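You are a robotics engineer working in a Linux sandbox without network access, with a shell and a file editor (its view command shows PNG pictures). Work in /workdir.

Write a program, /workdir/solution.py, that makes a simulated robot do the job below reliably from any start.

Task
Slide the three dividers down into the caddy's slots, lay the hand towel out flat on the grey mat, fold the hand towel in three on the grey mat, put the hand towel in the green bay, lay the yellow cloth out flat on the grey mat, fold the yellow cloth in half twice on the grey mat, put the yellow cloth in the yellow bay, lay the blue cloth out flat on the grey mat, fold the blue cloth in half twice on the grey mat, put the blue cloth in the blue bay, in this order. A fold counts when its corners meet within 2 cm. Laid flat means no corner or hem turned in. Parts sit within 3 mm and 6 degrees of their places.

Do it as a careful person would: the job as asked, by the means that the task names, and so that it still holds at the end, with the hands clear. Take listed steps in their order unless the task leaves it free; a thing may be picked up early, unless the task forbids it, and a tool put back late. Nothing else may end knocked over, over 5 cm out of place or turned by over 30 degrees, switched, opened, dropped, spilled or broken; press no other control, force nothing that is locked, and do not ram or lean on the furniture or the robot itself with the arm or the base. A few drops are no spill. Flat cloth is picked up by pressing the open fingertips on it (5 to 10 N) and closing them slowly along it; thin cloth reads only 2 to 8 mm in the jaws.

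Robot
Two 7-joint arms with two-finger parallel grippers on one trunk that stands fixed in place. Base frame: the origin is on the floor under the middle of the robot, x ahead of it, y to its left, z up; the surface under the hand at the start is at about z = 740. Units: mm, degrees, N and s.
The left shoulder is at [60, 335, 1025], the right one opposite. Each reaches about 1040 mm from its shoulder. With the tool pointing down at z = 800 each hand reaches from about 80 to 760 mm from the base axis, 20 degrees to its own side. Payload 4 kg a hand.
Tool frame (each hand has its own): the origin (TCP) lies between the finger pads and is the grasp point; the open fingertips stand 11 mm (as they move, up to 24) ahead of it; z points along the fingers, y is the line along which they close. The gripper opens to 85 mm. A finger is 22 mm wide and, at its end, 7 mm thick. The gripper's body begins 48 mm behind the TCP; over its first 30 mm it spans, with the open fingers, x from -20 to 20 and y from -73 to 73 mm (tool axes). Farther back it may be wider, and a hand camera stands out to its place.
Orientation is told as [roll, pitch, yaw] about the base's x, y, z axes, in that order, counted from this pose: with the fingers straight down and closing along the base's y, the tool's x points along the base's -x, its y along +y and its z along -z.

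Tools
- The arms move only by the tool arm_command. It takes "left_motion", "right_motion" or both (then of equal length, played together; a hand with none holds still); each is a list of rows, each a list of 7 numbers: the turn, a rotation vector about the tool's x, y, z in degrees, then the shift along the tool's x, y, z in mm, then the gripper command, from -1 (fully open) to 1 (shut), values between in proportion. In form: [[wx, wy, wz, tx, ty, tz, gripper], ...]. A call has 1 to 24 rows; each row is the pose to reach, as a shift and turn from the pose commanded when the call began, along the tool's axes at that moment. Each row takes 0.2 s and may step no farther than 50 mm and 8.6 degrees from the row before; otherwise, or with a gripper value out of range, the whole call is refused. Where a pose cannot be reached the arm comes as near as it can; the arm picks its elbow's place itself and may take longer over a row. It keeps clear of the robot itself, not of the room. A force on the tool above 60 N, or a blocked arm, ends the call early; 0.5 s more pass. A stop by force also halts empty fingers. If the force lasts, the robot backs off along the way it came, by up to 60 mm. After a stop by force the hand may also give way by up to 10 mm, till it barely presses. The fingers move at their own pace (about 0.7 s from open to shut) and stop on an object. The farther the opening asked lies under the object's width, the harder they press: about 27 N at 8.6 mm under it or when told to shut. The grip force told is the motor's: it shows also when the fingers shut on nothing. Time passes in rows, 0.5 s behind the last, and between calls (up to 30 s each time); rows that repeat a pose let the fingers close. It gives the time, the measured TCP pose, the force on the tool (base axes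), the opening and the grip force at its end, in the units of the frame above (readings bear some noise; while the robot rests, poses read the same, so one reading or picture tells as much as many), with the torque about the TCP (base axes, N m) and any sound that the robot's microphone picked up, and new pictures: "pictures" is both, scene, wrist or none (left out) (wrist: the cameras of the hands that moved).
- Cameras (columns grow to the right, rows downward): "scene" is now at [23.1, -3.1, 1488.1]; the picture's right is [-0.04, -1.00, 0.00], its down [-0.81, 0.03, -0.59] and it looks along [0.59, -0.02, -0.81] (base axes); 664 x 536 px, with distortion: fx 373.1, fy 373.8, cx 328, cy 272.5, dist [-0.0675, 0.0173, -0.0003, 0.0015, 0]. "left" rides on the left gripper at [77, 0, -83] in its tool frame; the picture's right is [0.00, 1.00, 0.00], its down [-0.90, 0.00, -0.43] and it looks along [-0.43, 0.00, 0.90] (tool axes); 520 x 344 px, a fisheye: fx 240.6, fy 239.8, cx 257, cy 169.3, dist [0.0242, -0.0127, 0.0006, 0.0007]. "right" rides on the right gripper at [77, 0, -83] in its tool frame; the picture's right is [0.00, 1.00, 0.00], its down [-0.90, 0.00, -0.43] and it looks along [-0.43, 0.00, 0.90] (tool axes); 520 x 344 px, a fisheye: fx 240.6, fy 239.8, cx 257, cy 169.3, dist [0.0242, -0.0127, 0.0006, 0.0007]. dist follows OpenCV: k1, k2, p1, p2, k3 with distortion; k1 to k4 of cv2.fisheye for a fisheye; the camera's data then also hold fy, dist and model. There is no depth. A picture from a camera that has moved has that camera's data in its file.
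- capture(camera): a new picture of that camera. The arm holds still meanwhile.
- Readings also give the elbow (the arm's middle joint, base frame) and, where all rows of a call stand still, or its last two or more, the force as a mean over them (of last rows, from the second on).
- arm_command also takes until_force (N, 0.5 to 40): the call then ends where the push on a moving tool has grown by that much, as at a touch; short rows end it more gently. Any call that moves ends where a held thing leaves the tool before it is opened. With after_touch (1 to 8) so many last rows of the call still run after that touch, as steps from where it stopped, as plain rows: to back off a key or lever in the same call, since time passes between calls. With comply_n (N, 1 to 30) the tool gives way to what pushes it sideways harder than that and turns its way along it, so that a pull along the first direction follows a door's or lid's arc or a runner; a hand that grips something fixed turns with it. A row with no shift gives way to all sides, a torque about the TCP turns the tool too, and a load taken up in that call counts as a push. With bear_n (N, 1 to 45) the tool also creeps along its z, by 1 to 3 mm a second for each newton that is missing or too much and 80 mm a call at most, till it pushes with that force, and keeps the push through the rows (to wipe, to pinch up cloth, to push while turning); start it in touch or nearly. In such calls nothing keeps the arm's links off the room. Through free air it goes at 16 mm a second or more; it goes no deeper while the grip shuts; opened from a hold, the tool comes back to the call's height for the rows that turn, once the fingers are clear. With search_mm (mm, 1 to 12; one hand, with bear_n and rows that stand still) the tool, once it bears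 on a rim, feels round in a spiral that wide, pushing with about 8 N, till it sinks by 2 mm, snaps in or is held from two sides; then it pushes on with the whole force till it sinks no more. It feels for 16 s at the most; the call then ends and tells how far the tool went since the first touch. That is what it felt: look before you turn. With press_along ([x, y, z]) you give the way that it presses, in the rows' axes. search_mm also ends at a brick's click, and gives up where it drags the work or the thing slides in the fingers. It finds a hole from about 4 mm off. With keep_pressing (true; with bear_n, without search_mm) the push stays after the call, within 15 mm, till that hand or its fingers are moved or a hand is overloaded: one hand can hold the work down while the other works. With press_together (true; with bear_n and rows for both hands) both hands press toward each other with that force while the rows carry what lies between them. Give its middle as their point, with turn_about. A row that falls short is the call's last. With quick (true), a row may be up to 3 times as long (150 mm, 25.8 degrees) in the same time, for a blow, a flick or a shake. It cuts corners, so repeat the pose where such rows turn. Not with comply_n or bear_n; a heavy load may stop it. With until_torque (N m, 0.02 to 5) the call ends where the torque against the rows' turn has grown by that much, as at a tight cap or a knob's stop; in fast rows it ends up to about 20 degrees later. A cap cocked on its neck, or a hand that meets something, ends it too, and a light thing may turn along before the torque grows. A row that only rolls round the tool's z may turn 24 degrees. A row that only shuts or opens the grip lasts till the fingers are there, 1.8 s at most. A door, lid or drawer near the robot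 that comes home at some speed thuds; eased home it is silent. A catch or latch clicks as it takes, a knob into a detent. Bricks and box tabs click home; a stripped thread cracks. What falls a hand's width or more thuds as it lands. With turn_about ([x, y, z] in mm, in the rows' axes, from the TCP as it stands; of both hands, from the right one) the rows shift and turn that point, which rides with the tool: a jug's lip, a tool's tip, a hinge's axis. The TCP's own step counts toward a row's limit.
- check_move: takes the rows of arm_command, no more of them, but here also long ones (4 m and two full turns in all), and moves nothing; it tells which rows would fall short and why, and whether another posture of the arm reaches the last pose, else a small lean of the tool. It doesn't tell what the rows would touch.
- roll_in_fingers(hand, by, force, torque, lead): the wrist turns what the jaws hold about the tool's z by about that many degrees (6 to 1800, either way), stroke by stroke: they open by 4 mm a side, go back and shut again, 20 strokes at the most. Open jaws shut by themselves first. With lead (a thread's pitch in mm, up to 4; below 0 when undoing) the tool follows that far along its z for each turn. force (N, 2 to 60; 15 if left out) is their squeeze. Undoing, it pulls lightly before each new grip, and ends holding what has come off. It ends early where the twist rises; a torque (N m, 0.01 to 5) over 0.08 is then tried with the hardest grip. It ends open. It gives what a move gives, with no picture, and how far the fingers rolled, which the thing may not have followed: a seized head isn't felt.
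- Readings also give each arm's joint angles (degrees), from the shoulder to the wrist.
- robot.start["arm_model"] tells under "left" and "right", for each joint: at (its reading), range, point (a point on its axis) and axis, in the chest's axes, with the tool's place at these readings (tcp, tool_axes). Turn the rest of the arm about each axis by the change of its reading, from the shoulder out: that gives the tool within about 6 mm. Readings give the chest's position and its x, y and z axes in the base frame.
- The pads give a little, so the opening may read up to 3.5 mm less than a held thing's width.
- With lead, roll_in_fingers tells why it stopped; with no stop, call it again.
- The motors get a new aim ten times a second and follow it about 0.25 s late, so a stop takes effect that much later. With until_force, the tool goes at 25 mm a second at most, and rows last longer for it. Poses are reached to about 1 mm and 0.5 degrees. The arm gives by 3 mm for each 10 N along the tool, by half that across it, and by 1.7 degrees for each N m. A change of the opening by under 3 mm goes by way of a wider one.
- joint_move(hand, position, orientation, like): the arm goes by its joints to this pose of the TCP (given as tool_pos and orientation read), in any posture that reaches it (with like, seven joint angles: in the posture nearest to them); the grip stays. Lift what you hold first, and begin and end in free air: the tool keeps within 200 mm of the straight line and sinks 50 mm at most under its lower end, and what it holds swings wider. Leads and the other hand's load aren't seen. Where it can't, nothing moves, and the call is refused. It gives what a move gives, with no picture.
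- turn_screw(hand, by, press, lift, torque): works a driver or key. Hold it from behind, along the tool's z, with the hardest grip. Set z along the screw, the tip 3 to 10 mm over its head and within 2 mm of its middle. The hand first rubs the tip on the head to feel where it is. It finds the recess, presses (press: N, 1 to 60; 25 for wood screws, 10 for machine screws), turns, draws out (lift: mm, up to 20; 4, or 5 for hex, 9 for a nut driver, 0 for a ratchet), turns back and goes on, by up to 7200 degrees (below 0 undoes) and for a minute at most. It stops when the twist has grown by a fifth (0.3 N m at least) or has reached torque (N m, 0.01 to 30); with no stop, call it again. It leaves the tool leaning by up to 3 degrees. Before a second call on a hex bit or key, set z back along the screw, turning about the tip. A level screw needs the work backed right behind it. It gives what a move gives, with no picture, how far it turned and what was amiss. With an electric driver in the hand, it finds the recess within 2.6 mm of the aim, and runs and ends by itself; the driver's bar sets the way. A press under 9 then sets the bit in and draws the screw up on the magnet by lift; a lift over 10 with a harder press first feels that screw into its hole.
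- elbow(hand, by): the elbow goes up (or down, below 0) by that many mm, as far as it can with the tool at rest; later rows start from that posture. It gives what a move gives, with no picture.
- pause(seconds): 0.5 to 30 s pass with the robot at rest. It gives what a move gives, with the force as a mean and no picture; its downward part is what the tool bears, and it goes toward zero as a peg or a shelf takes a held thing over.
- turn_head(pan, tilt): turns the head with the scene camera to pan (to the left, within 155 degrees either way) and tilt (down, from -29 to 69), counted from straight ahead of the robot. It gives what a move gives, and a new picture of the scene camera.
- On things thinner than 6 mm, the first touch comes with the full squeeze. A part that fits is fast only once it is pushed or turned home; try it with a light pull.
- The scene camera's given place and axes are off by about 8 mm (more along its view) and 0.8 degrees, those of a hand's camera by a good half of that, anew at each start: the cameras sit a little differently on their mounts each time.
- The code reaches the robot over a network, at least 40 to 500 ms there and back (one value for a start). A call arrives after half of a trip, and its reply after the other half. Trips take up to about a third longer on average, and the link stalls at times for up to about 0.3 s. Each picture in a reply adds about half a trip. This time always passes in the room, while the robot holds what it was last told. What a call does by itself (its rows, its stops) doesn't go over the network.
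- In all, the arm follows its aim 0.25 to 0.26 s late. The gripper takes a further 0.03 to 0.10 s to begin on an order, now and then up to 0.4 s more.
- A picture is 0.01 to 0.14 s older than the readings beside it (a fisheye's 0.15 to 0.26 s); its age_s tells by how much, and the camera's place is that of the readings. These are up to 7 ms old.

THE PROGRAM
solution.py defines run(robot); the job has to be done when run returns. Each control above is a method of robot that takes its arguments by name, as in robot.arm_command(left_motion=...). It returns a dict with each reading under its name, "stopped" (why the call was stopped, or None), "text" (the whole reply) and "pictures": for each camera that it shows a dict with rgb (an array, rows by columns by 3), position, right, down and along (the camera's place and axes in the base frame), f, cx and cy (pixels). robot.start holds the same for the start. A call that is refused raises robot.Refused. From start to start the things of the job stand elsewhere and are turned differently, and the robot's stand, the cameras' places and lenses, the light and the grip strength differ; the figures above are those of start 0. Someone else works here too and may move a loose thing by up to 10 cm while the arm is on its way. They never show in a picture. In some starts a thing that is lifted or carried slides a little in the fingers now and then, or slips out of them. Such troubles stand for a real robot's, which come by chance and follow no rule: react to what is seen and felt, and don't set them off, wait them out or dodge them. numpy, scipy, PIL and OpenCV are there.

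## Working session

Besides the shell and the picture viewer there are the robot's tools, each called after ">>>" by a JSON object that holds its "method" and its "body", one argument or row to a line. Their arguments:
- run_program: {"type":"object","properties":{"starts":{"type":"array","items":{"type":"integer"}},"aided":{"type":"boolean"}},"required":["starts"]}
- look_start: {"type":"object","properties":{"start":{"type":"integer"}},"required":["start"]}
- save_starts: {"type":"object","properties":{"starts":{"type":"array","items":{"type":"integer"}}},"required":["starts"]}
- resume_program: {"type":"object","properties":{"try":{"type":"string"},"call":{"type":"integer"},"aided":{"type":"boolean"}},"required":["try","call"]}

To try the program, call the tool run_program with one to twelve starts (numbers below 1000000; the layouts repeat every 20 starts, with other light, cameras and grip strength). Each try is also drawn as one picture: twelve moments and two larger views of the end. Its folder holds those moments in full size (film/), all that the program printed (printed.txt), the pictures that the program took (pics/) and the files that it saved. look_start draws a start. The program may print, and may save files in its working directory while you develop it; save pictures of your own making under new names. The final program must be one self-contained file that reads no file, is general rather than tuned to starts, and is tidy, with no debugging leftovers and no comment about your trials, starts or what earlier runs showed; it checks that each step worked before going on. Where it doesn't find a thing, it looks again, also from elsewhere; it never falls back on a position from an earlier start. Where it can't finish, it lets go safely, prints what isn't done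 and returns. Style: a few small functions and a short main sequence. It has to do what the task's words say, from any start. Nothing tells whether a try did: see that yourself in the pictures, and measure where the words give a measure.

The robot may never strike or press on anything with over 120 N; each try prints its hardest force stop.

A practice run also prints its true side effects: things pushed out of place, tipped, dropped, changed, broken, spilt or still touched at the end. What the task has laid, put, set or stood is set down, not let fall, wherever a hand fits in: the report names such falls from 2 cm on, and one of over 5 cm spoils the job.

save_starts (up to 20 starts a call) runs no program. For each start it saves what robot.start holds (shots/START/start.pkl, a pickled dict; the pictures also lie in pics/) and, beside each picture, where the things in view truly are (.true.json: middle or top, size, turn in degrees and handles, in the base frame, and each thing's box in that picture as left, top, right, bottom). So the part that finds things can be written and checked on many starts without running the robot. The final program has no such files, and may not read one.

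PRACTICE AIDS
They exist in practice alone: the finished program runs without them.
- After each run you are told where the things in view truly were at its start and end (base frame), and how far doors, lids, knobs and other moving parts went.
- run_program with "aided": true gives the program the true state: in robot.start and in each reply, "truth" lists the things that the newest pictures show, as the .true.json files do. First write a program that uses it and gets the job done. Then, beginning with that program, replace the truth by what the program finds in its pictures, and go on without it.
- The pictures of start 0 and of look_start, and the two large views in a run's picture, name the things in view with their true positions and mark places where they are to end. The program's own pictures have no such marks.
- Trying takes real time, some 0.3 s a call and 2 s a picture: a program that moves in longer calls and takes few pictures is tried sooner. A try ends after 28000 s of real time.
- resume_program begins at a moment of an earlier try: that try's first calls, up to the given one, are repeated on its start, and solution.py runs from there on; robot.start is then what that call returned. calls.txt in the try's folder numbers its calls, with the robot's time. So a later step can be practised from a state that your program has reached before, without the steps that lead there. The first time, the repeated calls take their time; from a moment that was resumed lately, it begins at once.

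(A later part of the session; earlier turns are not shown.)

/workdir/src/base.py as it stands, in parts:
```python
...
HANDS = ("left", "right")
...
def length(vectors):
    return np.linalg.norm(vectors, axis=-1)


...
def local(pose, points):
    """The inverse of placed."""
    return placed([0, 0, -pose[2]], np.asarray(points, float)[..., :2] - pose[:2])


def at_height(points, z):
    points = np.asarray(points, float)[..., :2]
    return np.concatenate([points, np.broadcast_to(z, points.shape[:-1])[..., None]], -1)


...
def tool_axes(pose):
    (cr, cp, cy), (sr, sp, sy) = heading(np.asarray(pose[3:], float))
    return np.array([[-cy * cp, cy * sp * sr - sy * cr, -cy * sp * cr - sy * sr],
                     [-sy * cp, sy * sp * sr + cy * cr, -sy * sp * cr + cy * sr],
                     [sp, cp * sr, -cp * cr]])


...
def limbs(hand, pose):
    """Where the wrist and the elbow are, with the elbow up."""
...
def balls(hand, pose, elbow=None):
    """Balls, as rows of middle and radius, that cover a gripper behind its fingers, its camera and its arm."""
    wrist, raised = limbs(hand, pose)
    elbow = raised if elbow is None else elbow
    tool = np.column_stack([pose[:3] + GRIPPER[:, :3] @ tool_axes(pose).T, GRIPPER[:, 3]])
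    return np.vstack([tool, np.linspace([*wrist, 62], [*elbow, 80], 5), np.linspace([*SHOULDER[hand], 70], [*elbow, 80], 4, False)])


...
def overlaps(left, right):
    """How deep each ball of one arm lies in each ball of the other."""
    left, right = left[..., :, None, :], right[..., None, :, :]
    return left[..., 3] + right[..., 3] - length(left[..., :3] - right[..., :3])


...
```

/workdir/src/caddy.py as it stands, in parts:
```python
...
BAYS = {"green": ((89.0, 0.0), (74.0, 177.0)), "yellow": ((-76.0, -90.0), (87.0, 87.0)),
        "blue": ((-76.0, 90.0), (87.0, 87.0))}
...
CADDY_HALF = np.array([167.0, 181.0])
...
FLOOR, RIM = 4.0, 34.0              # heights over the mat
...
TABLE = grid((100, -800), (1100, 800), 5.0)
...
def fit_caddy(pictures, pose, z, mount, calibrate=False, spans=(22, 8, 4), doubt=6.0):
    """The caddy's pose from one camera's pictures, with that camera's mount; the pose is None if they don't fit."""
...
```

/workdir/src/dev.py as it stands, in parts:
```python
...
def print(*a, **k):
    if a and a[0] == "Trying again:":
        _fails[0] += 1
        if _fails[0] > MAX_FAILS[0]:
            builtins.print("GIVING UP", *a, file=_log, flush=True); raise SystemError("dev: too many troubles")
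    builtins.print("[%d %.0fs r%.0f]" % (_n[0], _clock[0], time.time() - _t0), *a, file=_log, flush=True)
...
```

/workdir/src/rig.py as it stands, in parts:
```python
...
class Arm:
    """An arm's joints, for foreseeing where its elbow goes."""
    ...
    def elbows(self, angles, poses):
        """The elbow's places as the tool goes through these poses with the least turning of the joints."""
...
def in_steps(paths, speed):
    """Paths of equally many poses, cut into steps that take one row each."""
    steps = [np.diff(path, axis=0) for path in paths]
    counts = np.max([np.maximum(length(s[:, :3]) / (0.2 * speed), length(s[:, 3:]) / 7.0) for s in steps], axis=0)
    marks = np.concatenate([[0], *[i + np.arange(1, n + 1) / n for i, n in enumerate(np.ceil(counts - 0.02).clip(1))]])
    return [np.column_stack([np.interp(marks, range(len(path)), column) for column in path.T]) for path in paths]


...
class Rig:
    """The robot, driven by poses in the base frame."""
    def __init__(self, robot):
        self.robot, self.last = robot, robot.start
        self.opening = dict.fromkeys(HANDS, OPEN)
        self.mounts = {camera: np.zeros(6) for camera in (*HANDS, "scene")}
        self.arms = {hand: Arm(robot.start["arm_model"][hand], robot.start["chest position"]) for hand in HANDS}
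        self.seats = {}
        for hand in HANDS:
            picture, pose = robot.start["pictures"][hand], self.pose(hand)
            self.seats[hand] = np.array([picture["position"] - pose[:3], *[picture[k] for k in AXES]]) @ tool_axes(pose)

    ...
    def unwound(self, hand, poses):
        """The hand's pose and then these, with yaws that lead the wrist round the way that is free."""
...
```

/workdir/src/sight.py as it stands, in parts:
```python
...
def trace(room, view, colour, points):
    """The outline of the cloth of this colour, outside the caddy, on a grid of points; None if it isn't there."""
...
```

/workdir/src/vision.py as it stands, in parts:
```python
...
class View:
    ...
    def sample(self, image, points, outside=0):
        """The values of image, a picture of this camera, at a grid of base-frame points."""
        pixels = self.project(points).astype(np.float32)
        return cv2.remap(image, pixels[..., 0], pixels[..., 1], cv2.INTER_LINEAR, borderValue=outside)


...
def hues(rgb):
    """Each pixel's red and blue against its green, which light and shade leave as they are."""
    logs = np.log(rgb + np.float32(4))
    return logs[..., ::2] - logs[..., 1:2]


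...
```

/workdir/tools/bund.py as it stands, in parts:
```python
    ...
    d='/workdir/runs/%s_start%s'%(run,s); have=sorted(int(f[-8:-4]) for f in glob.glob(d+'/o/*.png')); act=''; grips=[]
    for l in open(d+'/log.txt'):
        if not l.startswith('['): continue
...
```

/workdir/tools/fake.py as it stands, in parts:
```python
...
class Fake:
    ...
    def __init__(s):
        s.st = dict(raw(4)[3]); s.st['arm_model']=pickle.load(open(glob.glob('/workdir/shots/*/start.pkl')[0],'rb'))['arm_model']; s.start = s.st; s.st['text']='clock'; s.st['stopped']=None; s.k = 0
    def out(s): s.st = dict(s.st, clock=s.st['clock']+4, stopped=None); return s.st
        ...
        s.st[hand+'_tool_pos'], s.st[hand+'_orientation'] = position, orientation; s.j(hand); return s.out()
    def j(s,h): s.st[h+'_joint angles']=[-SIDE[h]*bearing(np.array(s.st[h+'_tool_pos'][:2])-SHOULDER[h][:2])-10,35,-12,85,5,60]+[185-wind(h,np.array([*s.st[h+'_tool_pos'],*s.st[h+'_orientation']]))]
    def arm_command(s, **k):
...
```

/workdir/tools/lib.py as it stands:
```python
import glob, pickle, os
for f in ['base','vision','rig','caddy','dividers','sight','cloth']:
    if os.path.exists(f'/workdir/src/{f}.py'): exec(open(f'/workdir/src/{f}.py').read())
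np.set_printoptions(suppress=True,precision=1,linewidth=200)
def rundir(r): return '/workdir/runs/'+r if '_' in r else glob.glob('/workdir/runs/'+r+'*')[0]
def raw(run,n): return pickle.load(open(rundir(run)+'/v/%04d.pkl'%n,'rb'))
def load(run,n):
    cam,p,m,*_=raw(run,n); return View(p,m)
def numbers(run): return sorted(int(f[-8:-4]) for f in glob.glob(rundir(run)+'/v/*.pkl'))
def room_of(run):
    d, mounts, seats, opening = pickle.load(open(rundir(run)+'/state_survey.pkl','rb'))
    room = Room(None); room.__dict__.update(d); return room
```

```bash
cd /workdir && cat > /tmp/cp.py <<'E'
import sys; exec(open('/workdir/tools/lib.py').read())
for s in sys.argv[1:]:
    run='016_start'+s; room=room_of('010_start'+s); last=room.caddy.copy(); out=[]; prev=0
    for n in numbers(run):
        cam,p,m,st,op=raw(run,n)
        if cam!='scene': continue
        pose,_=fit_caddy([p],last,room.mat+FLOOR,m,False,(30,12,6),50.0)
        if pose is not None:
            if length(pose[:2]-last[:2])>2.5 or abs(pose[2]-last[2])>1: out.append((prev,n,(pose-last).round(1).tolist())); last=pose
            prev=n
    print(s,out)
E
timeout 550 python3 /tmp/cp.py 106 111 119 201 202 203 204 205
```

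```text
106 [(0, 3, [15.0, 4.0, 0.8]), (3, 5, [-14.9, -4.1, -0.7]), (5, 122, [-1.3, -6.3, -0.6])]
111 [(0, 3, [4.4, 9.3, 1.6]), (3, 5, [-4.4, -9.5, -1.6])]
119 [(0, 3, [-6.8, 14.3, 0.4]), (3, 5, [6.7, -14.3, -0.3]), (89, 144, [1.3, -10.9, 0.1]), (192, 263, [0.6, -15.8, 0.7])]
201 [(0, 3, [2.7, 2.2, 0.5]), (3, 5, [-2.6, -2.2, -0.4])]
202 [(0, 3, [2.2, -5.1, 0.7]), (3, 5, [-2.1, 5.1, -0.7]), (119, 146, [-0.1, -8.1, 0.3])]
203 [(0, 3, [12.2, 6.6, -0.0]), (3, 5, [-12.2, -6.6, 0.0]), (5, 47, [-2.5, -9.8, -0.8]), (152, 235, [0.7, -5.1, 0.4])]
204 [(0, 3, [0.0, 7.8, 0.0]), (3, 5, [-0.0, -7.7, -0.0]), (5, 72, [0.3, -3.6, 0.4]), (116, 189, [1.0, -22.9, 0.9])]
205 [(0, 3, [8.1, -8.8, 0.5]), (3, 5, [-8.1, 8.8, -0.5]), (5, 79, [-0.3, -9.5, -0.5]), (113, 155, [0.0, -2.7, 0.2])]
```

```bash
cd /workdir && cat > /tmp/cq.py <<'E'
import sys,re,ast; exec(open('/workdir/tools/lib.py').read())
for s in sys.argv[1:]:
    room=room_of('010_start'+s)
    for l in open('/workdir/runs/016_start%s/spy.txt'%s):
        n=l.split()[0]
        for m in re.finditer(r'\((\[[^]]*\]), (\[[^]]*\]), (\[[^]]*\]), ([\d.]+),',l):
            pose=np.array(eval(m[1])+eval(m[2])); F=eval(m[3]); w=float(m[4])
            ax=tool_axes(pose)
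            pts=np.array([(x,k*(w/2+7),23-0.0017*w*w) for x in(-11,11) for k in(-1,1)]+[(x,k*(w/2+22),-10) for x in(-11,11) for k in(-1,1)]+[(x,y,-48) for x in(-20,20) for y in (-73,73)])
            P=pose[:3]+pts@ax.T
            d=np.maximum((np.abs(local(room.caddy,P))-CADDY_HALF).max(-1),P[:,2]-room.mat-RIM)
            if d.min()<6: print(s,n,pose.round(),w,F,round(d.min()),d.argmin())
E
python3 /tmp/cq.py 106 119 202 203 204 205 | cut -c1-150
```

```text
106 29 [ 326.  110.  775.  -35.   -0. -180.] 3.9 [0.4, 0.6, -0.1] 6 9
106 30 [ 326.  109.  775.  -35.   -0. -180.] 29.8 [0.3, 0.3, 0.6] 5 9
106 45 [540. 105. 771. -45.   0. 180.] 2.7 [0.8, 2.1, 1.4] 4 9
106 46 [540. 105. 771. -45.   0. 180.] 29.6 [-0.2, 2.2, 2.2] 4 9
106 62 [345. 107. 770. -45.  -0. 180.] 1.9 [0.3, 0.4, 0.6] 5 9
106 63 [ 345.  107.  770.  -45.   -0. -180.] 29.8 [0.6, 1.4, 3.6] 5 9
106 78 [350. 106. 774.  45.  -0.   0.] 2.0 [-0.5, -0.2, 0.0] 4 10
106 79 [350. 106. 774.  45.  -0.   0.] 30.0 [0.4, -0.9, -0.1] 4 10
106 110 [ 552.  107.  772.  -45.    0. -180.] 2.2 [-0.2, 0.4, -0.2] 6 9
106 110 [338. 107. 775.  45.  -0.   0.] 2.4 [-0.6, 0.3, -0.1] 5 10
106 111 [ 552.  107.  772.  -45.    0. -180.] 29.9 [0.0, 0.7, -0.6] 6 9
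106 111 [337. 107. 775.  45.  -0.   0.] 30.4 [0.3, -0.3, 0.6] 5 10
119 101 [534.  90. 778. -32.  -1. 180.] 2.5 [0.2, 1.1, -0.3] 4 11
119 101 [393.  90. 776.  37.   2.  -0.] 2.1 [0.4, 0.2, 1.4] -5 8
119 102 [534.  90. 777. -32.  -1. 180.] 30.4 [-0.6, -0.9, -0.5] 4 11
119 102 [394.  90. 776.  37.   2.  -0.] 30.1 [1.3, -0.2, 0.0] -6 8
119 116 [537.  90. 775. -35.   0. 180.] 2.4 [-0.8, -0.4, -0.3] -2 9
119 116 [ 354.   92.  778.  -35.    0. -180.] 2.6 [1.1, 0.6, 0.2] 0 9
119 117 [537.  90. 775. -35.   0. 180.] 30.5 [0.2, 0.4, -0.5] -2 9
119 117 [ 353.   92.  777.  -35.   -0. -180.] 30.7 [0.2, 0.1, 0.1] 0 11
119 131 [548.  96. 774. -45.   0. 180.] 2.3 [0.4, 2.2, 5.9] -6 11
119 131 [340.  96. 774.  45.   0.  -0.] 3.0 [0.7, 1.4, 3.0] -7 8
119 132 [548.  96. 773. -44.   0. 180.] 30.4 [0.2, -0.3, 0.8] -6 9
119 132 [340.  96. 772.  45.   0.  -0.] 29.7 [-0.2, 1.2, 3.1] -6 8
119 213 [506.  97. 775. -38.  -6. 180.] 4.3 [-0.2, -0.4, -0.1] -6 11
119 213 [393.  93. 772.  52.  -2.  -0.] 10.6 [0.3, 1.9, 1.0] -7 8
119 214 [505.  97. 775. -38.  -6. 180.] 29.9 [0.2, 0.8, -0.6] -6 11
119 214 [393.  93. 772.  52.  -2.  -0.] 29.9 [-0.3, 2.2, 2.6] -6 8
119 228 [395.  98. 772.  44.  -3.  -0.] 3.1 [0.3, 0.1, 3.5] -4 10
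119 229 [395.  98. 771.  44.  -3.  -0.] 29.8 [-0.1, 1.1, 1.4] -4 10
119 256 [ 550.   95.  776.  -45.    0. -180.] 4.3 [-0.1, 0.8, 0.7] -7 9
119 256 [339.  96. 776. -45.  -0. 180.] 3.1 [0.7, 0.3, 1.0] -6 9
119 257 [550.  95. 776. -45.   0. 180.] 30.2 [-1.0, 0.2, -0.1] -7 9
119 257 [339.  96. 776. -45.   0. 180.] 30.5 [-0.4, 1.3, 0.8] -6 9
202 46 [ 566.  106.  778.  -35.    0. -180.] 2.2 [-0.6, -0.3, 0.3] 4 9
202 46 [368. 104. 775.  35.  -0.   0.] 2.4 [0.8, -0.1, 1.5] 0 10
202 47 [ 567.  106.  778.  -35.    0. -180.] 30.5 [0.4, 0.1, -0.4] 4 9
202 47 [368. 104. 774.  35.   0.   0.] 30.3 [0.7, -0.3, -1.1] 0 10
202 139 [549.  94. 777. -43.  -5. 180.] 4.1 [-1.5, 0.5, 0.1] -7 9
202 139 [422. 100. 774.  46.  -5.  -0.] 2.7 [0.5, 3.7, 6.7] -2 10
202 140 [550.  94. 777. -43.  -5. 180.] 30.3 [-0.2, 0.2, -0.8] -7 9
202 140 [422. 100. 774.  45.  -5.  -0.] 30.0 [-0.4, 0.2, 0.8] -2 10
203 31 [530.  38. 775. -44.   0. 180.] 2.3 [0.2, 1.9, 6.2] -14 9
203 31 [ 331.   42.  775.  -45.    0. -180.] 2.6 [1.1, 1.8, 3.1] -10 9
203 32 [530.  37. 775. -44.   0. 180.] 30.4 [-0.5, -0.1, 0.8] -14 9
203 32 [ 330.   42.  776.  -45.    0. -180.] 30.2 [-0.9, 1.2, 4.4] -10 9
203 134 [530.  45. 773. -35.  -0. 180.] 3.4 [0.0, 1.0, 0.6] -4 11
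203 134 [338.  51. 777. -35.   0. 180.] 3.8 [0.3, -0.5, -1.1] -1 9
203 135 [530.  45. 772. -35.  -0. 180.] 30.3 [0.9, -1.2, 0.0] -6 11
203 135 [338.  51. 776. -35.   0. 180.] 30.4 [0.2, 0.7, 0.2] -1 9
203 205 [ 532.   43.  774.  -45.   -0. -180.] 2.4 [0.4, -0.1, -0.2] -9 9
203 205 [321.  47. 771.  45.   0.   0.] 2.2 [-0.1, -0.5, 0.4] -5 10
203 206 [ 532.   42.  774.  -45.   -0. -180.] 30.3 [-0.3, 0.8, -0.2] -10 9
203 206 [321.  47. 771.  45.   0.   0.] 30.1 [0.2, 1.1, 3.2] -5 10
203 221 [525.  48. 772. -45.  -0. 180.] 2.1 [-0.6, -0.1, 0.7] -4 9
203 221 [322.  42. 777.  45.  -0.   0.] 2.9 [-0.3, -1.2, -0.5] -11 10
203 222 [525.  48. 772. -45.  -0. 180.] 30.5 [-0.5, 0.1, -0.1] -4 9
203 222 [322.  41. 777.  45.  -0.   0.] 29.5 [-1.0, -0.2, -1.1] -11 10
203 259 [320.  22. 760.   3.   0.  11.] 60.0 [0.6, -1.4, 9.0] 2 6
203 298 [ 531.   36.  774.  -45.    0. -180.] 14.0 [-2.7, 0.3, 1.2] -15 9
203 298 [334.  41. 779.  45.   0.  -0.] 6.7 [2.3, -0.1, 0.5] -11 10
203 299 [ 531.   36.  774.  -45.    0. -180.] 29.8 [-0.3, 1.1, 0.5] -15 9
203 299 [335.  41. 779.  45.  -0.  -0.] 30.3 [0.3, -0.3, -0.3] -11 10
204 42 [516.  92. 773. -32.  -9. 180.] 2.7 [0.1, 0.2, -0.1] -3 11
204 42 [ 370.   86.  778.  -37.    2. -180.] 2.8 [0.3, -0.1, 1.0] -2 9
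204 43 [516.  92. 773. -32.  -9. 180.] 29.7 [0.7, 0.2, -1.0] -3 11
204 43 [ 371.   84.  777.  -37.    2. -180.] 30.0 [0.0, 0.3, -0.1] -4 9
204 59 [ 521.   95.  773.  -43.   -1. -180.] 2.3 [0.7, -0.6, 0.2] -7 9
204 59 [371.  98. 776.  46.  -1.   0.] 2.5 [0.7, 4.4, 8.8] -3 10
204 60 [ 521.   95.  774.  -43.   -1. -180.] 30.1 [-0.2, -0.3, 1.1] -7 9
204 60 [371.  99. 777.  46.  -1.  -0.] 30.0 [0.0, 2.6, 1.8] -3 10
204 128 [401.  86. 783.  51.   0.  -1.] 2.4 [0.6, 5.3, 19.8] -14 8
204 129 [401.  86. 783.  51.   0.  -1.] 29.8 [-1.0, 2.1, 1.6] -14 8
204 143 [505.  85. 770. -22. -19. 180.] 2.3 [-2.3, -0.3, -0.1] 5 11
204 143 [ 396.   81.  776.  -41.   13. -180.] 2.6 [2.0, -0.7, 1.3] -15 9
204 144 [505.  85. 771. -22. -19. 180.] 30.5 [0.9, -1.0, 0.2] 6 11
204 144 [ 395.   81.  776.  -41.   13. -180.] 29.8 [0.6, 1.1, -0.4] -16 9
204 159 [545.  98. 773. -35.  -0. 180.] 2.6 [0.4, -0.4, -1.2] -5 11
204 159 [ 337.   96.  776.  -35.    0. -180.] 2.5 [0.0, 0.0, 0.4] -1 9
204 160 [ 545.   97.  773.  -35.   -0. -180.] 30.5 [0.0, 0.7, -0.5] -4 11
204 160 [ 337.   97.  776.  -35.    0. -180.] 30.4 [-1.1, 0.2, 0.6] -2 9
204 175 [534.  95. 775. -45.   0. 180.] 2.6 [0.1, 0.6, 0.4] -6 11
204 175 [352.  83. 770.  45.   0.  -0.] 2.3 [0.4, 1.1, -0.3] -19 8
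204 176 [533.  95. 775. -45.  -0. 180.] 30.6 [-0.1, -0.1, -0.3] -6 11
204 176 [351.  85. 770.  45.   0.  -0.] 30.5 [0.3, 1.7, 2.5] -17 8
204 267 [494.  84. 779. -34.  -6. 180.] 3.4 [-1.1, 0.1, -0.2] 1 11
204 267 [395.  78. 773.  52.  -1.  -0.] 1.6 [0.2, -0.3, 0.8] -21 10
204 268 [493.  84. 779. -34.  -6. 180.] 30.2 [0.1, 0.2, -0.2] 1 11
204 268 [395.  79. 773.  52.  -1.  -0.] 29.5 [-0.7, 2.5, -0.2] -20 10
204 281 [542.  86. 776. -35.   0. 180.] 4.1 [-0.9, 0.1, 0.7] -2 9
204 281 [ 316.   88.  776.  -35.   -0. -180.] 14.2 [2.0, 0.4, 0.6] -2 11
204 282 [543.  86. 777. -35.   0. 180.] 30.1 [0.0, -0.6, -0.4] -1 9
204 282 [316.  88. 775. -35.  -0. 180.] 30.1 [-0.2, -0.2, 0.4] -2 11
205 47 [386. 104. 773.  43.   3.  -0.] 2.1 [1.1, -1.0, -0.3] 1 8
205 48 [386. 104. 773.  43.   3.  -0.] 29.9 [-0.4, -0.1, 0.2] 2 8
205 64 [546.  89. 775. -44.   0. 180.] 2.1 [-1.9, 2.3, 6.2] -13 11
205 64 [ 339.   89.  776.  -45.    0. -180.] 2.5 [-0.3, 0.7, -0.1] -13 9
205 65 [547.  89. 775. -44.   0. 180.] 30.2 [0.2, 2.4, 2.3] -13 11
205 65 [ 339.   90.  776.  -45.    0. -180.] 29.5 [-0.4, 1.6, 1.3] -13 9
205 125 [ 540.  102.  774.  -43.    1. -180.] 3.7 [-1.2, 0.3, 0.0] 0 9
205 125 [368. 100. 773.  47.   1.  -0.] 3.3 [2.0, 0.2, 0.3] -2 8
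205 126 [ 540.  103.  773.  -43.    1. -180.] 30.4 [-0.1, 0.5, 0.0] 0 9
205 126 [368. 101. 773.  46.   0.  -0.] 30.0 [-1.7, 2.0, 0.7] -1 8
205 140 [349. 102. 776. -35.  -0. 180.] 2.8 [-0.1, 0.3, -0.6] -2 9
205 141 [349. 102. 776. -35.   0. 180.] 29.8 [0.0, -0.5, -0.8] -2 9
```

```bash
cd /workdir && cat > /tmp/rt.py <<'E'
import sys,re,ast; exec(open('/workdir/tools/lib.py').read())
array=np.array
class R: pass
model=None
import glob
st=pickle.load(open(glob.glob('/workdir/shots/*/start.pkl')[0],'rb'))
seen=set()
for d in sorted(glob.glob('/workdir/runs/016_*')):
    k=0
    for l in open(d+'/log.txt'):
        if 'ROUTE' not in l: continue
        k+=1
        if k>2: break
        n=int(l[1:].split()[0]); goals=eval(l[l.index('{'):])
        nn=max(x for x in numbers(d.split('/')[-1]) if x<=n)
        last=raw(d.split('/')[-1],nn)[3]
        rig=Rig.__new__(Rig); rig.last=last; rig.arms={h:Arm(st['arm_model'][h],st['chest position']) for h in HANDS}
        ideal=overlaps(*[balls(h,goals[h]) for h in HANDS])
        el={}
        for h in HANDS:
            path,=in_steps([rig.unwound(h,[goals[h]])],240)
            el[h]=rig.arms[h].elbows(np.array(last[h+'_joint angles']),path)[-1]
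        pred=overlaps(*[balls(h,goals[h],el[h]) for h in HANDS])
        print(d[-3:],n,l.split()[4],'ideal',round(ideal.max()),np.unravel_index(ideal.argmax(),ideal.shape)[0],np.unravel_index(ideal.argmax(),ideal.shape)[1],'pred',round(pred.max()),*np.unravel_index(pred.argmax(),pred.shape),[(el[h]-limbs(h,goals[h])[1]).round().tolist() for h in HANDS], 'now',[(last[h+'_elbow']-limbs(h,rig.pose(h))[1]).round().tolist() for h in HANDS])
E
python3 /tmp/rt.py | cut -c1-200
```

```text
106 191 18 ideal 8 11 9 pred 12 11 10 [[-8.0, -73.0, -9.0], [67.0, -32.0, -14.0]] now [[5.0, -31.0, -0.0], [41.0, -69.0, -7.0]]
106 205 29 ideal 15 11 9 pred 28 11 9 [[-19.0, -43.0, -2.0], [136.0, -91.0, -65.0]] now [[-7.0, -18.0, -1.0], [65.0, -103.0, -21.0]]
111 51 38 ideal 10 11 11 pred 19 11 11 [[35.0, 53.0, -7.0], [50.0, -26.0, -0.0]] now [[6.0, 10.0, -0.0], [17.0, -33.0, -0.0]]
111 136 10 ideal -10 10 9 pred 9 11 9 [[-9.0, -98.0, -16.0], [106.0, -50.0, -34.0]] now [[-2.0, -18.0, 1.0], [23.0, -40.0, -4.0]]
119 61 12 ideal -4 10 9 pred 12 11 9 [[35.0, 138.0, -39.0], [56.0, -26.0, 1.0]] now [[0.0, -11.0, -4.0], [34.0, -61.0, -9.0]]
119 91 7 ideal 11 10 9 pred 7 10 9 [[7.0, 48.0, -4.0], [55.0, -25.0, -4.0]] now [[11.0, 98.0, -15.0], [3.0, -7.0, -1.0]]
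202 65 10 ideal -8 11 9 pred 10 17 10 [[-6.0, -36.0, -2.0], [-91.0, 52.0, -28.0]] now [[1.0, -4.0, 1.0], [-14.0, 35.0, -2.0]]
202 143 33 ideal 18 12 10 pred 11 17 11 [[6.0, 15.0, 1.0], [-69.0, 44.0, -17.0]] now [[-3.0, -2.0, 1.0], [-36.0, 113.0, -16.0]]
203 91 29 ideal 15 11 11 pred 29 10 11 [[14.0, 18.0, -0.0], [65.0, -20.0, -7.0]] now [[12.0, 29.0, -1.0], [15.0, -29.0, -1.0]]
203 95 29 ideal 16 11 11 pred 29 10 11 [[14.0, 18.0, -0.0], [69.0, -21.0, -9.0]] now [[12.0, 28.0, 1.0], [13.0, -27.0, -3.0]]
204 118 12 ideal 0 5 5 pred 15 11 10 [[-24.0, -48.0, -3.0], [5.0, -1.0, 4.0]] now [[2.0, -4.0, -1.0], [-0.0, 0.0, 1.0]]
204 256 11 ideal 15 11 10 pred 9 10 10 [[38.0, 76.0, -13.0], [105.0, -40.0, -34.0]] now [[6.0, 9.0, 1.0], [20.0, -38.0, -3.0]]
205 213 34 ideal 17 11 10 pred 30 11 11 [[-17.0, -41.0, -3.0], [41.0, -17.0, 1.0]] now [[-3.0, -8.0, -2.0], [7.0, -16.0, -1.0]]
205 217 34 ideal 17 11 10 pred 31 11 11 [[-17.0, -43.0, -3.0], [41.0, -16.0, 1.0]] now [[-2.0, -13.0, -0.0], [6.0, -14.0, -1.0]]
206 36 11 ideal 13 11 9 pred 10 11 9 [[19.0, 52.0, -6.0], [104.0, -50.0, -37.0]] now [[2.0, 8.0, 1.0], [31.0, -61.0, -6.0]]
206 194 11 ideal 0 11 9 pred 11 11 10 [[-10.0, -39.0, -2.0], [104.0, -45.0, -32.0]] now [[0.0, 8.0, 0.0], [17.0, -27.0, -1.0]]
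207 32 45 ideal 9 10 10 pred 21 10 10 [[42.0, 97.0, -20.0], [43.0, -22.0, 13.0]] now [[-0.0, 12.0, -2.0], [60.0, -93.0, -18.0]]
207 256 8 ideal -290 1 1 pred -290 1 1 [[-6.0, -4.0, 0.0], [63.0, -96.0, -18.0]] now [[-0.0, -5.0, -2.0], [63.0, -96.0, -18.0]]
208 35 5 ideal 1 11 9 pred 2 11 9 [[12.0, 38.0, -2.0], [89.0, -41.0, -27.0]] now [[1.0, 4.0, -1.0], [32.0, -54.0, -5.0]]
208 165 14 ideal 5 11 9 pred 14 11 9 [[-15.0, -29.0, -0.0], [80.0, -48.0, -16.0]] now [[0.0, 2.0, -2.0], [8.0, -16.0, -3.0]]
```

```bash
cd /workdir && cat tools/zo.py | head -20; python3 tools/zo.py 5 0.9 340 016_206:82@220,220 016_209:67@220,220 016_209:254@220,220 016_106:83@220,220 016_207:177@220,220 016_207:275@220,220 016_106:114@220,220 016_201:217@220,220 016_205:146@220,220 016_202:65@220,220 016_204:180@220,220 016_205:70@220,220 016_111:86@220,220 016_201:61@220,220 016_208:68@220,220
```

```text
import sys, cv2, numpy as np, glob
# zo.py cols scale size run_start:n@cx,cy ... crops of o/*.png
cols, sc, size = int(sys.argv[1]), float(sys.argv[2]), int(sys.argv[3]); ims=[]
for spec in sys.argv[4:]:
    r,rest=spec.split(':'); n,c=rest.split('@'); cx,cy=map(int,c.split(',')); a,b=r.split('_')
    im=cv2.imread('/workdir/runs/%s_start%s/o/%04d.png'%(a,b,int(n)))
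    im=cv2.getRectSubPix(im,(size,size),(cx,cy)); im=cv2.resize(im,None,fx=sc,fy=sc,interpolation=cv2.INTER_CUBIC)
    cv2.putText(im,b+':'+n,(4,14),0,0.5,(0,0,255),1); ims.append(im)
H,W=ims[0].shape[:2]; rows=(len(ims)+cols-1)//cols
M=np.zeros((H*rows,W*cols,3),np.uint8)
for k,i in enumerate(ims): M[(k//cols)*H:(k//cols+1)*H,(k%cols)*W:(k%cols+1)*W]=i
cv2.imwrite('/workdir/view/m.png',M)
```

View /workdir/view/m.png

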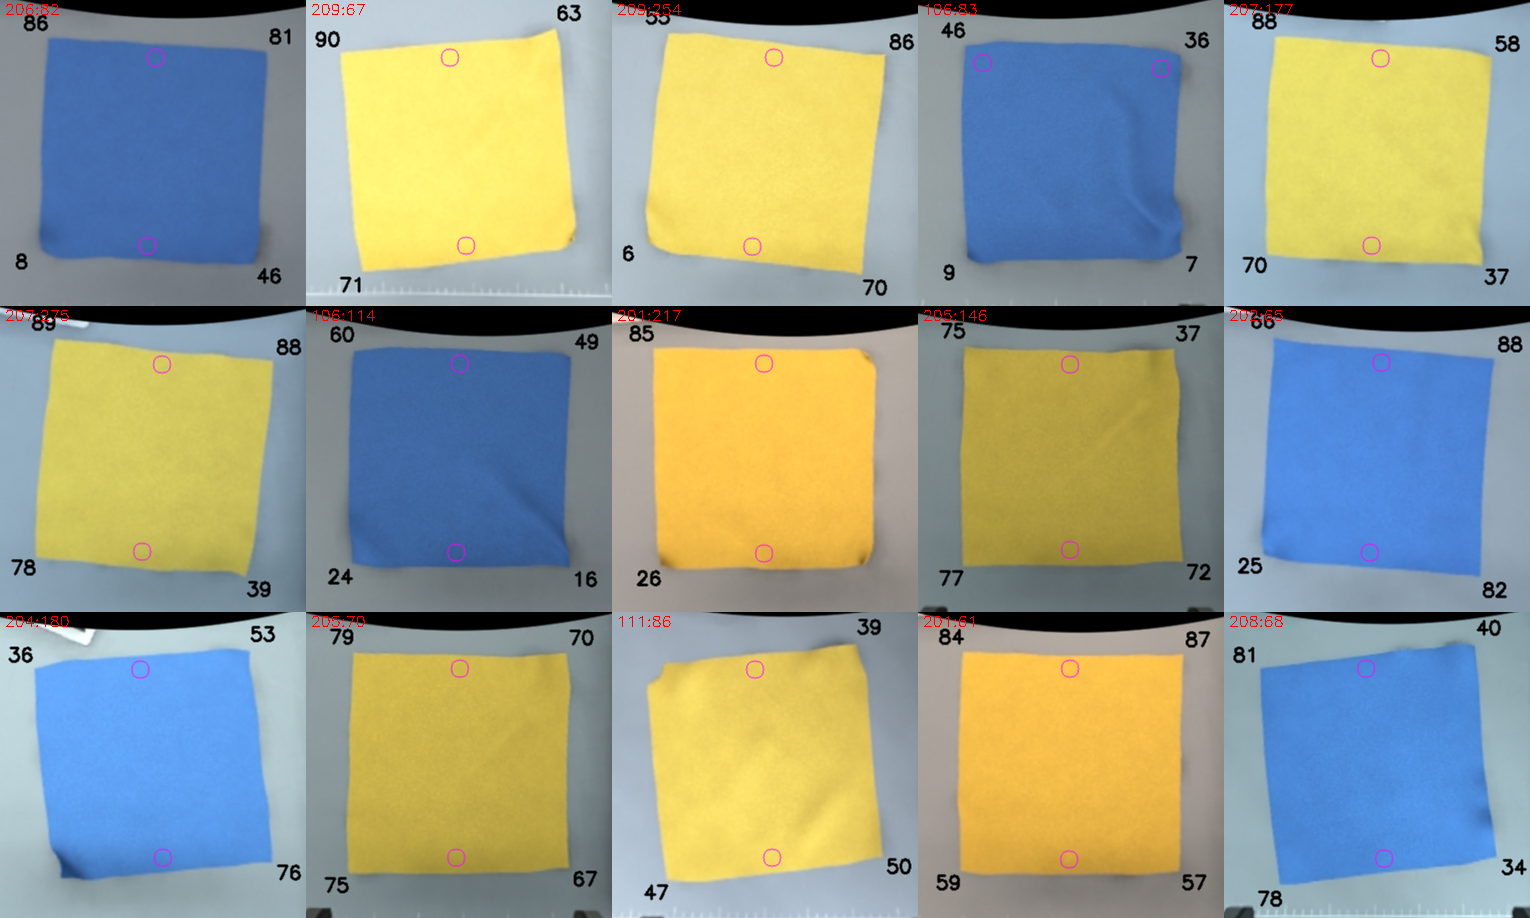

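```bash
cd /workdir && python3 tools/zo.py 5 0.85 360 016_106:51@220,220 016_106:68@220,220 016_106:83@220,220 016_106:99@220,220 016_106:114@220,220  016_209:33@220,220 016_209:49@220,220 016_209:67@220,220 016_111:71@220,220 016_111:86@220,220 016_209:223@220,220 016_209:239@220,220 016_209:254@220,220 016_206:68@220,220 016_206:82@220,220 016_204:148@220,220 016_204:164@220,220 016_204:180@220,220 016_201:201@220,220 016_201:217@220,220
```

```text
(no output)
```

View /workdir/view/m.png

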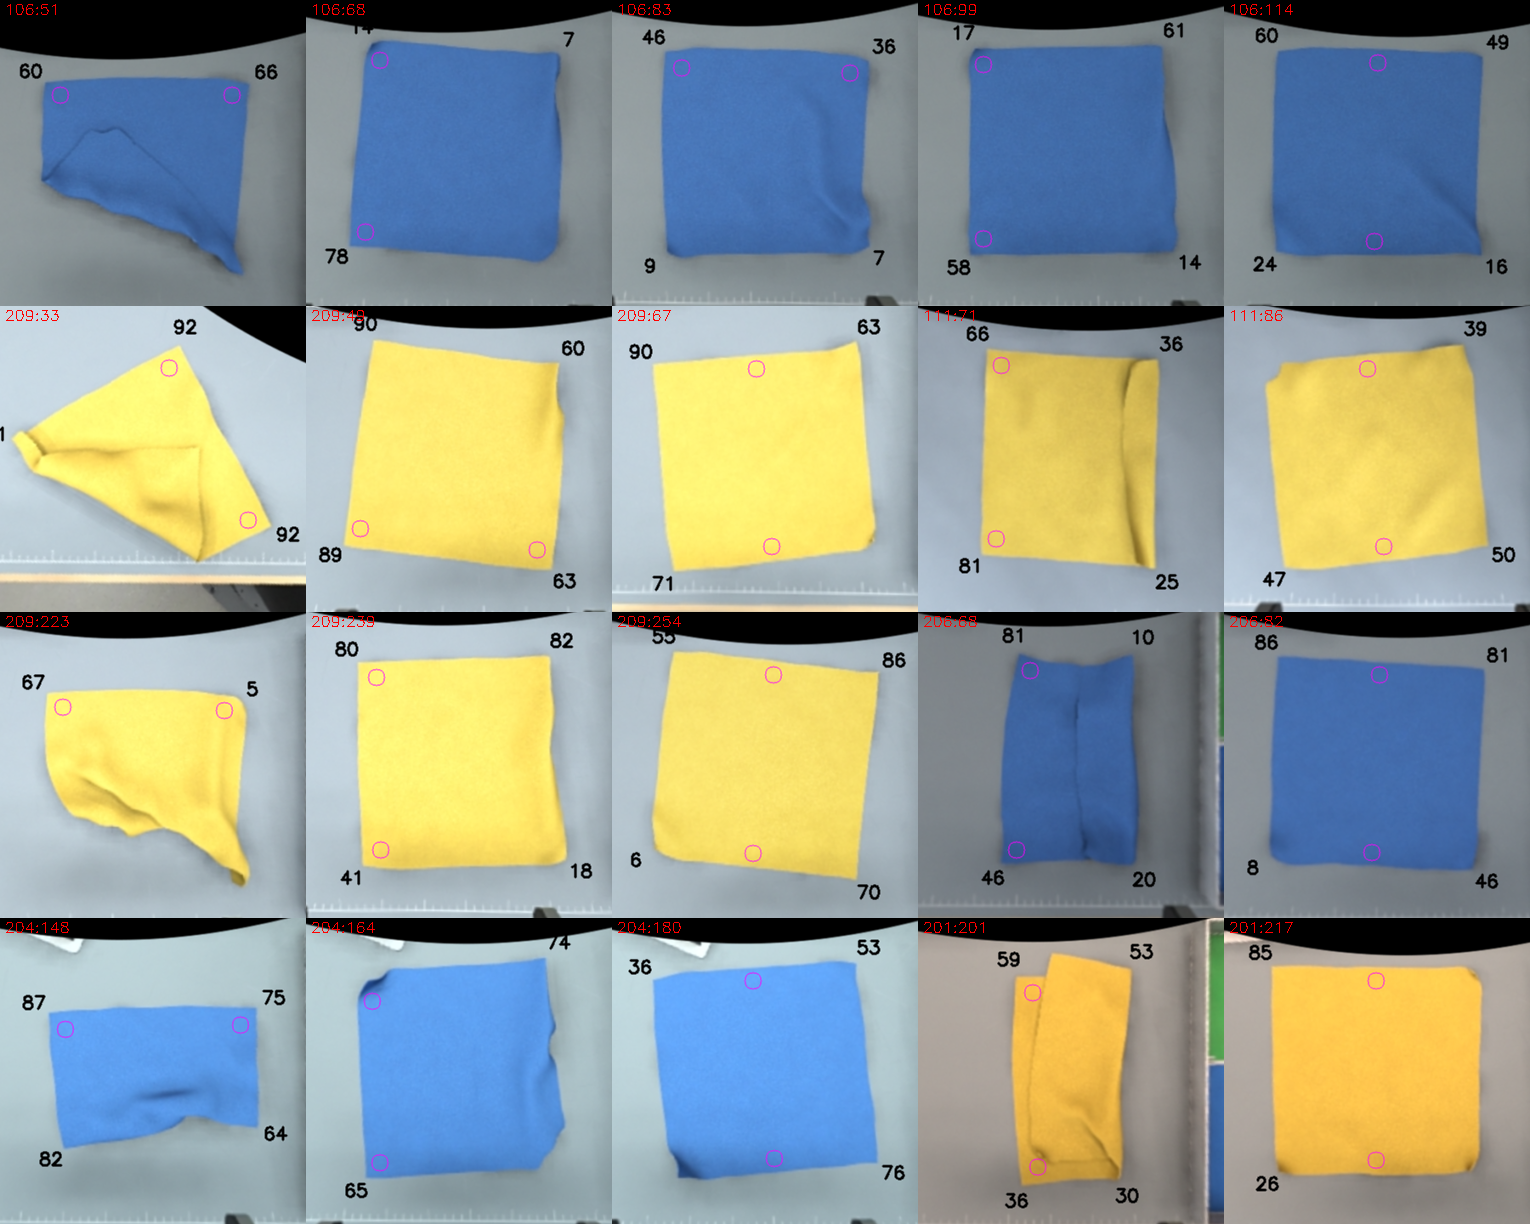

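```bash
cd /workdir && cat > /tmp/hc.py <<'E'
import sys; exec(open('/workdir/tools/lib.py').read())
np.set_printoptions(precision=2)
for s in '106 111 119 201 202 203 204 205 206 207 208 209'.split():
    room=room_of('010_start'+s); v=load('016_start'+s,5)
    T=at_height(TABLE,room.mat); hue=v.sample(hues(v.rgb),T); top=v.sample(v.rgb,T).astype(float)
    mat=np.median(hue[room.free],0); ml=np.median(top[room.free][:,1]); out=[]
    for c,(mid,half) in BAYS.items():
        m=(np.abs(local(room.caddy,TABLE)-mid)<np.array(half)-40).all(-1)
        o=trace(room,v,c,TABLE); cm=ndimage.binary_erosion(o.mask,iterations=2)
        out.append('%s bay %s %.2f cloth %s %.2f'%(c[0],np.median(hue[m],0)-mat,np.median(top[m][:,1])/ml,np.median(hue[cm],0)-mat,np.percentile(top[cm][:,1],75)/ml))
    print(s,' | '.join(out))
E
python3 /tmp/hc.py; grep -l "STOW" runs/014_*/log.txt; cat exp/e3.py
```

```text
106 g bay [-0.72 -0.62] 1.09 cloth [-0.48 -0.38] 0.94 | y bay [ 0.23 -1.23] 1.22 cloth [ 0.22 -0.88] 1.05 | b bay [-0.54  0.5 ] 0.74 cloth [-0.41  0.43] 0.71
111 g bay [-0.73 -0.65] 0.97 cloth [-0.48 -0.39] 0.88 | y bay [ 0.23 -1.27] 1.15 cloth [ 0.25 -0.92] 0.85 | b bay [-0.6   0.52] 0.72 cloth [-0.4   0.43] 0.58
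119 g bay [-0.68 -0.59] 1.13 cloth [-0.46 -0.37] 0.97 | y bay [ 0.16 -1.08] 1.25 cloth [ 0.2  -0.87] 1.03 | b bay [-0.5   0.44] 0.81 cloth [-0.42  0.41] 0.73
201 g bay [-0.7  -0.62] 1.11 cloth [-0.48 -0.39] 0.97 | y bay [ 0.21 -1.25] 1.26 cloth [ 0.2  -0.89] 1.06 | b bay [-0.52  0.48] 0.76 cloth [-0.42  0.44] 0.72
202 g bay [-0.69 -0.62] 1.05 cloth [-0.48 -0.39] 0.94 | y bay [ 0.23 -1.22] 1.18 cloth [ 0.22 -0.89] 0.97 | b bay [-0.53  0.48] 0.76 cloth [-0.41  0.43] 0.67
203 g bay [-0.69 -0.59] 1.12 cloth [-0.47 -0.37] 0.98 | y bay [ 0.2  -1.21] 1.22 cloth [ 0.2  -0.86] 1.07 | b bay [-0.53  0.45] 0.79 cloth [-0.42  0.41] 0.74
204 g bay [-0.67 -0.6 ] 1.07 cloth [-0.46 -0.37] 0.96 | y bay [ 0.16 -1.01] 1.14 cloth [ 0.2  -0.87] 1.01 | b bay [-0.51  0.45] 0.75 cloth [-0.42  0.42] 0.71
205 g bay [-0.71 -0.62] 1.08 cloth [-0.48 -0.38] 0.95 | y bay [ 0.23 -1.22] 1.22 cloth [ 0.22 -0.88] 1.03 | b bay [-0.53  0.48] 0.74 cloth [-0.42  0.43] 0.70
206 g bay [-0.71 -0.63] 1.08 cloth [-0.48 -0.39] 0.93 | y bay [ 0.23 -1.25] 1.23 cloth [ 0.22 -0.88] 1.05 | b bay [-0.54  0.49] 0.75 cloth [-0.41  0.44] 0.72
207 g bay [-0.71 -0.6 ] 1.08 cloth [-0.48 -0.37] 0.95 | y bay [ 0.23 -1.17] 1.22 cloth [ 0.21 -0.86] 1.04 | b bay [-0.54  0.46] 0.77 cloth [-0.42  0.41] 0.71
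208 g bay [-0.75 -0.64] 1.11 cloth [-0.49 -0.38] 1.09 | y bay [ 0.24 -1.3 ] 1.28 cloth [ 0.22 -0.88] 1.02 | b bay [-0.71  0.49] 0.91 cloth [-0.42  0.43] 0.74
209 g bay [-0.69 -0.59] 1.05 cloth [-0.47 -0.36] 0.95 | y bay [ 0.2  -1.16] 1.16 cloth [ 0.21 -0.86] 0.98 | b bay [-0.54  0.44] 0.76 cloth [-0.43  0.41] 0.69
runs/014_start119/log.txt
runs/014_start201/log.txt
runs/014_start204/log.txt
runs/014_start206/log.txt
runs/014_start207/log.txt
runs/014_start208/log.txt
def begin(robot):
    room = load_state(robot, "/workdir/runs/010_start%d/state_survey.pkl" % START)
    room.park(*HANDS); room.calibrate_head()
    return room
def dev(robot):
    room = begin(robot); rig = room.rig; rng = np.random.default_rng(START + 14)
    k = START % 3 if START > 200 else {106: 0, 111: 1, 119: 2}[START]
    order = [["green", "blue", "yellow"], ["yellow", "blue", "green"], ["blue", "yellow", "green"]][k]
    def style(slant=(4,)):
        STYLE.update(stay=rng.random() < 0.7, lean=int(rng.choice([0, 20, 30])), gape=int(rng.choice([28, 48])), stroke=int(rng.random() < 0.3),
                     slant=int(rng.choice(slant)), pics=rng.random() < 0.3)
    def folded(colour, rim, way, sides):
        o = view_cloth(room, colour, rim)
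        excess, misfit = measures(o, way, sides)
        print("FOLDED?", excess, round(misfit, 1))
        if excess.max() > 16 or excess.min() < -16 or misfit > 25:
            draw(o, "bad fold"); raise Trouble("bad fold")
        return o
    for colour in order:
        rim = None
        while _clock[0] < 720:
            try:
                o = view_cloth(room, colour, rim); style(); rim = o.rim
                if not lies_flat(colour, o):
                    rim = spread_step(room, colour, o, rng); continue
                if colour == "green":
                    o = folded(colour, fold(room, o, 90, 2 / 3, 4, 50), 90, (232, 246)); style()
                    o = folded(colour, fold(room, o, -90), 90, (119, 246)); style((4, 8))
                    stow_towel(room, o)
                else:
                    o = folded(colour, fold(room, o, 0), 0, (123, 245)); style((4, 6))
                    o = folded(colour, fold(room, o, -90, 1, STYLE["slant"], 0, int(rng.choice([1, 2]))), 0, (123, 123)); style((4, 8))
                    stow_square(room, colour, o, 90)
                mid, half = BAYS[colour]
                o.middle = placed(room.caddy, mid)
                o.view = look_down(room, placed(room.caddy, mid + np.array(half) * np.array([(1, 1), (1, -1), (-1, 1), (-1, -1)])), 10)
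                draw(o, "stowed"); print("STOWED", colour)
                break
            except Trouble as t:
                print("trouble:", t); put_down(room)
```

```bash
cd /workdir && for s in 106 201 204 207; do echo == $s; grep -v "TEXT" runs/014_start$s/log.txt | grep "FLAT\|FOLD\|STOW\|trouble" | cut -c1-90 | head -14; done
```

```text
== 106
[7 21s r39] FLAT? [-166.8  -61.9 -205.1   46.2] 29.5 0.416
[24 71s r198] FLAT? [-184.2  -31.4   89.7  -29.8] 26.0 0.568
[45 122s r323] FLAT? [ 1.5 -4.3  1.7 -0.6] 4.2 1.002
[45 122s r323] FOLD 0.2 {'right': array([278.6, 105. , 740.8,   4. ,   0. ,   0.1]), 'left
[56 144s r378] FOLDED? [-13.9   4.9  11.2  -1.8] 3.5
[56 144s r379] FOLD 31.0 {'left': array([492.4, 376.5, 740.8,   4. ,   0. , 180.2]), 'righ
[56 144s r379] trouble: the cloth lies awkwardly for folding
[58 146s r383] FLAT? [-128.     5.1 -101.7   -1.7] 4.0 0.677
[76 186s r505] FLAT? [ -93.6  -11.3 -104.9   -5.1] 8.0 0.695
[90 222s r614] FLAT? [ 1.7 -3.3  1.5  2. ] 3.9 1.008
[90 222s r615] FOLD 0.3 {'right': array([274. , 107.7, 740.8,   4. ,   0. , 359.6]), 'left
[101 244s r798] FOLDED? [-5.3  6.8  7.1 -1.5] 3.7
[101 244s r799] FOLD 40.4 {'left': array([479. , 379.5, 740.8,   4. ,   0. , 182.2]), 'rig
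[101 244s r799] trouble: the cloth lies awkwardly for folding
== 201
[7 22s r43] FLAT? [-167.1  -63.1 -205.1   47.7] 29.5 0.415
[23 76s r222] FLAT? [ -97.2   -0.8 -102.3   41.2] 9.9 0.77
[43 122s r354] FLAT? [  13.1   -5.8  -36.5 -115. ] 41.1 0.666
[65 178s r497] FLAT? [-3.2 -1.8  1.   3.1] 3.6 1.006
[65 178s r497] FOLD 1.0 {'right': array([282. ,  96.3, 741.1,   4. ,   0. ,   0.4]), 'left
[80 205s r585] FOLDED? [-2.3  7.3 -3.9  0.2] 3.6
[80 205s r585] FOLD 20.2 {'left': array([488.8, 363.4, 741.1,   4. ,   0. , 181.4]), 'righ
[92 233s r664] FOLDED? [ 6.   8.5  3.4 13.2] 5.1
[92 233s r665] STOW 29.1 {'left': array([ 273. ,  196.7,  741.1,   -8. ,    0. , -266.7]),
[99 253s r749] trouble: a hand was stopped with the cloth
[102 259s r767] trouble: a hand was stopped on its way
[103 261s r769] trouble: a hand was stopped on its way
[109 275s r792] FLAT? [-217.8   13.9 -223.9   14.8] 4.8 0.387
[129 314s r1083] FLAT? [-203.8   11.4 -220.7    4. ] 5.9 0.404
== 204
[7 21s r43] FLAT? [-168.1  -62.5 -205.6   46.4] 29.4 0.414
[22 80s r234] FLAT? [-184.7  -47.3   77.5  -36.2] 27.5 0.533
[43 118s r345] FLAT? [ 0.7 -5.9  0.1 -0.8] 4.0 0.994
[43 118s r346] FOLD 0.7 {'right': array([307.4,  83. , 740.9,   4. ,   0. ,   1.1]), 'left
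[54 141s r408] FOLDED? [-9.4  4.9  4.3 -2.8] 4.3
[54 141s r408] FOLD 7.9 {'left': array([504.7, 356.1, 740.9,   4. ,   0. , 184.7]), 'right
[66 166s r478] FOLDED? [-5.6  9.9 -4.6  9. ] 4.5
[66 166s r478] STOW 2.5 {'left': array([ 301. ,  194.6,  740.9,   -4. ,    0. , -266. ]), 
[73 182s r541] trouble: a hand was stopped with the cloth
[76 187s r555] trouble: a hand was stopped on its way
[77 188s r557] trouble: a hand was stopped on its way
[78 190s r559] trouble: a hand was stopped on its way
[79 192s r561] trouble: a hand was stopped on its way
[80 194s r564] trouble: a hand was stopped on its way
== 207
[7 20s r35] FLAT? [-167.9  -61.8 -205.    46.4] 29.4 0.416
[21 61s r170] FLAT? [-171.   -50.1   81.1  -64.2] 31.7 0.499
[36 103s r279] FLAT? [ 0.1 -6.1 -1.4  3.1] 6.3 0.999
[36 103s r281] FOLD 15.6 {'right': array([320.7,  53.3, 741.3,   4. ,   0. ,   2.3]), 'lef
[44 115s r310] trouble: the cloth is not in the fingers
[49 125s r327] FLAT? [ 1.9 -4.6 -8.7  3.4] 5.8 0.992
[49 125s r328] FOLD 13.1 {'right': array([321.1,  53.3, 741.3,   4. ,   0. ,   4.4]), 'lef
[55 142s r364] trouble: the cloth is not in the fingers
[60 153s r379] FLAT? [-3.9 -2.2 -3.2  1.8] 5.1 0.995
[60 153s r380] FOLD 19.5 {'right': array([320.2,  54.3, 741.3,   4. ,   0. ,   0.6]), 'lef
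[75 190s r496] FOLDED? [-55.8  -2.3 -70.7   1.5] 4.7
[75 190s r496] trouble: bad fold
[77 191s r501] FLAT? [-168.8   -1.5 -184.1    1.6] 5.0 0.495
[91 222s r567] FLAT? [ -99.8    2.6 -107.8   -0.2] 4.9 0.709
```

```bash
cd /workdir && grep -h "STOWED" runs/014_*/log.txt; grep -l STOWED runs/014_*/log.txt; ls runs/014_start119/o | tr '\n' ' '; python3 tools/zo.py 4 0.85 440 014_106:45@220,220 014_106:56@220,220 014_201:80@220,220 014_201:92@220,220 014_204:43@220,220 014_204:54@220,220 014_204:66@220,220 014_207:75@220,220
```

```text
[274 626s r1719] STOWED blue
[164 383s r1177] STOWED blue
[335 777s r2428] STOWED green
[131 348s r995] STOWED yellow
[235 586s r1649] STOWED blue
runs/014_start119/log.txt
runs/014_start206/log.txt
runs/014_start207/log.txt
runs/014_start208/log.txt
0006.png 0021.png 0035.png 0046.png 0056.png 0067.png 0077.png 0094.png 0113.png 0127.png 0140.png 0150.png 0164.png 0178.png 0193.png 0213.png 0233.png 0249.png 0260.png 0274.png 0279.png 0295.png 0306.png 
```

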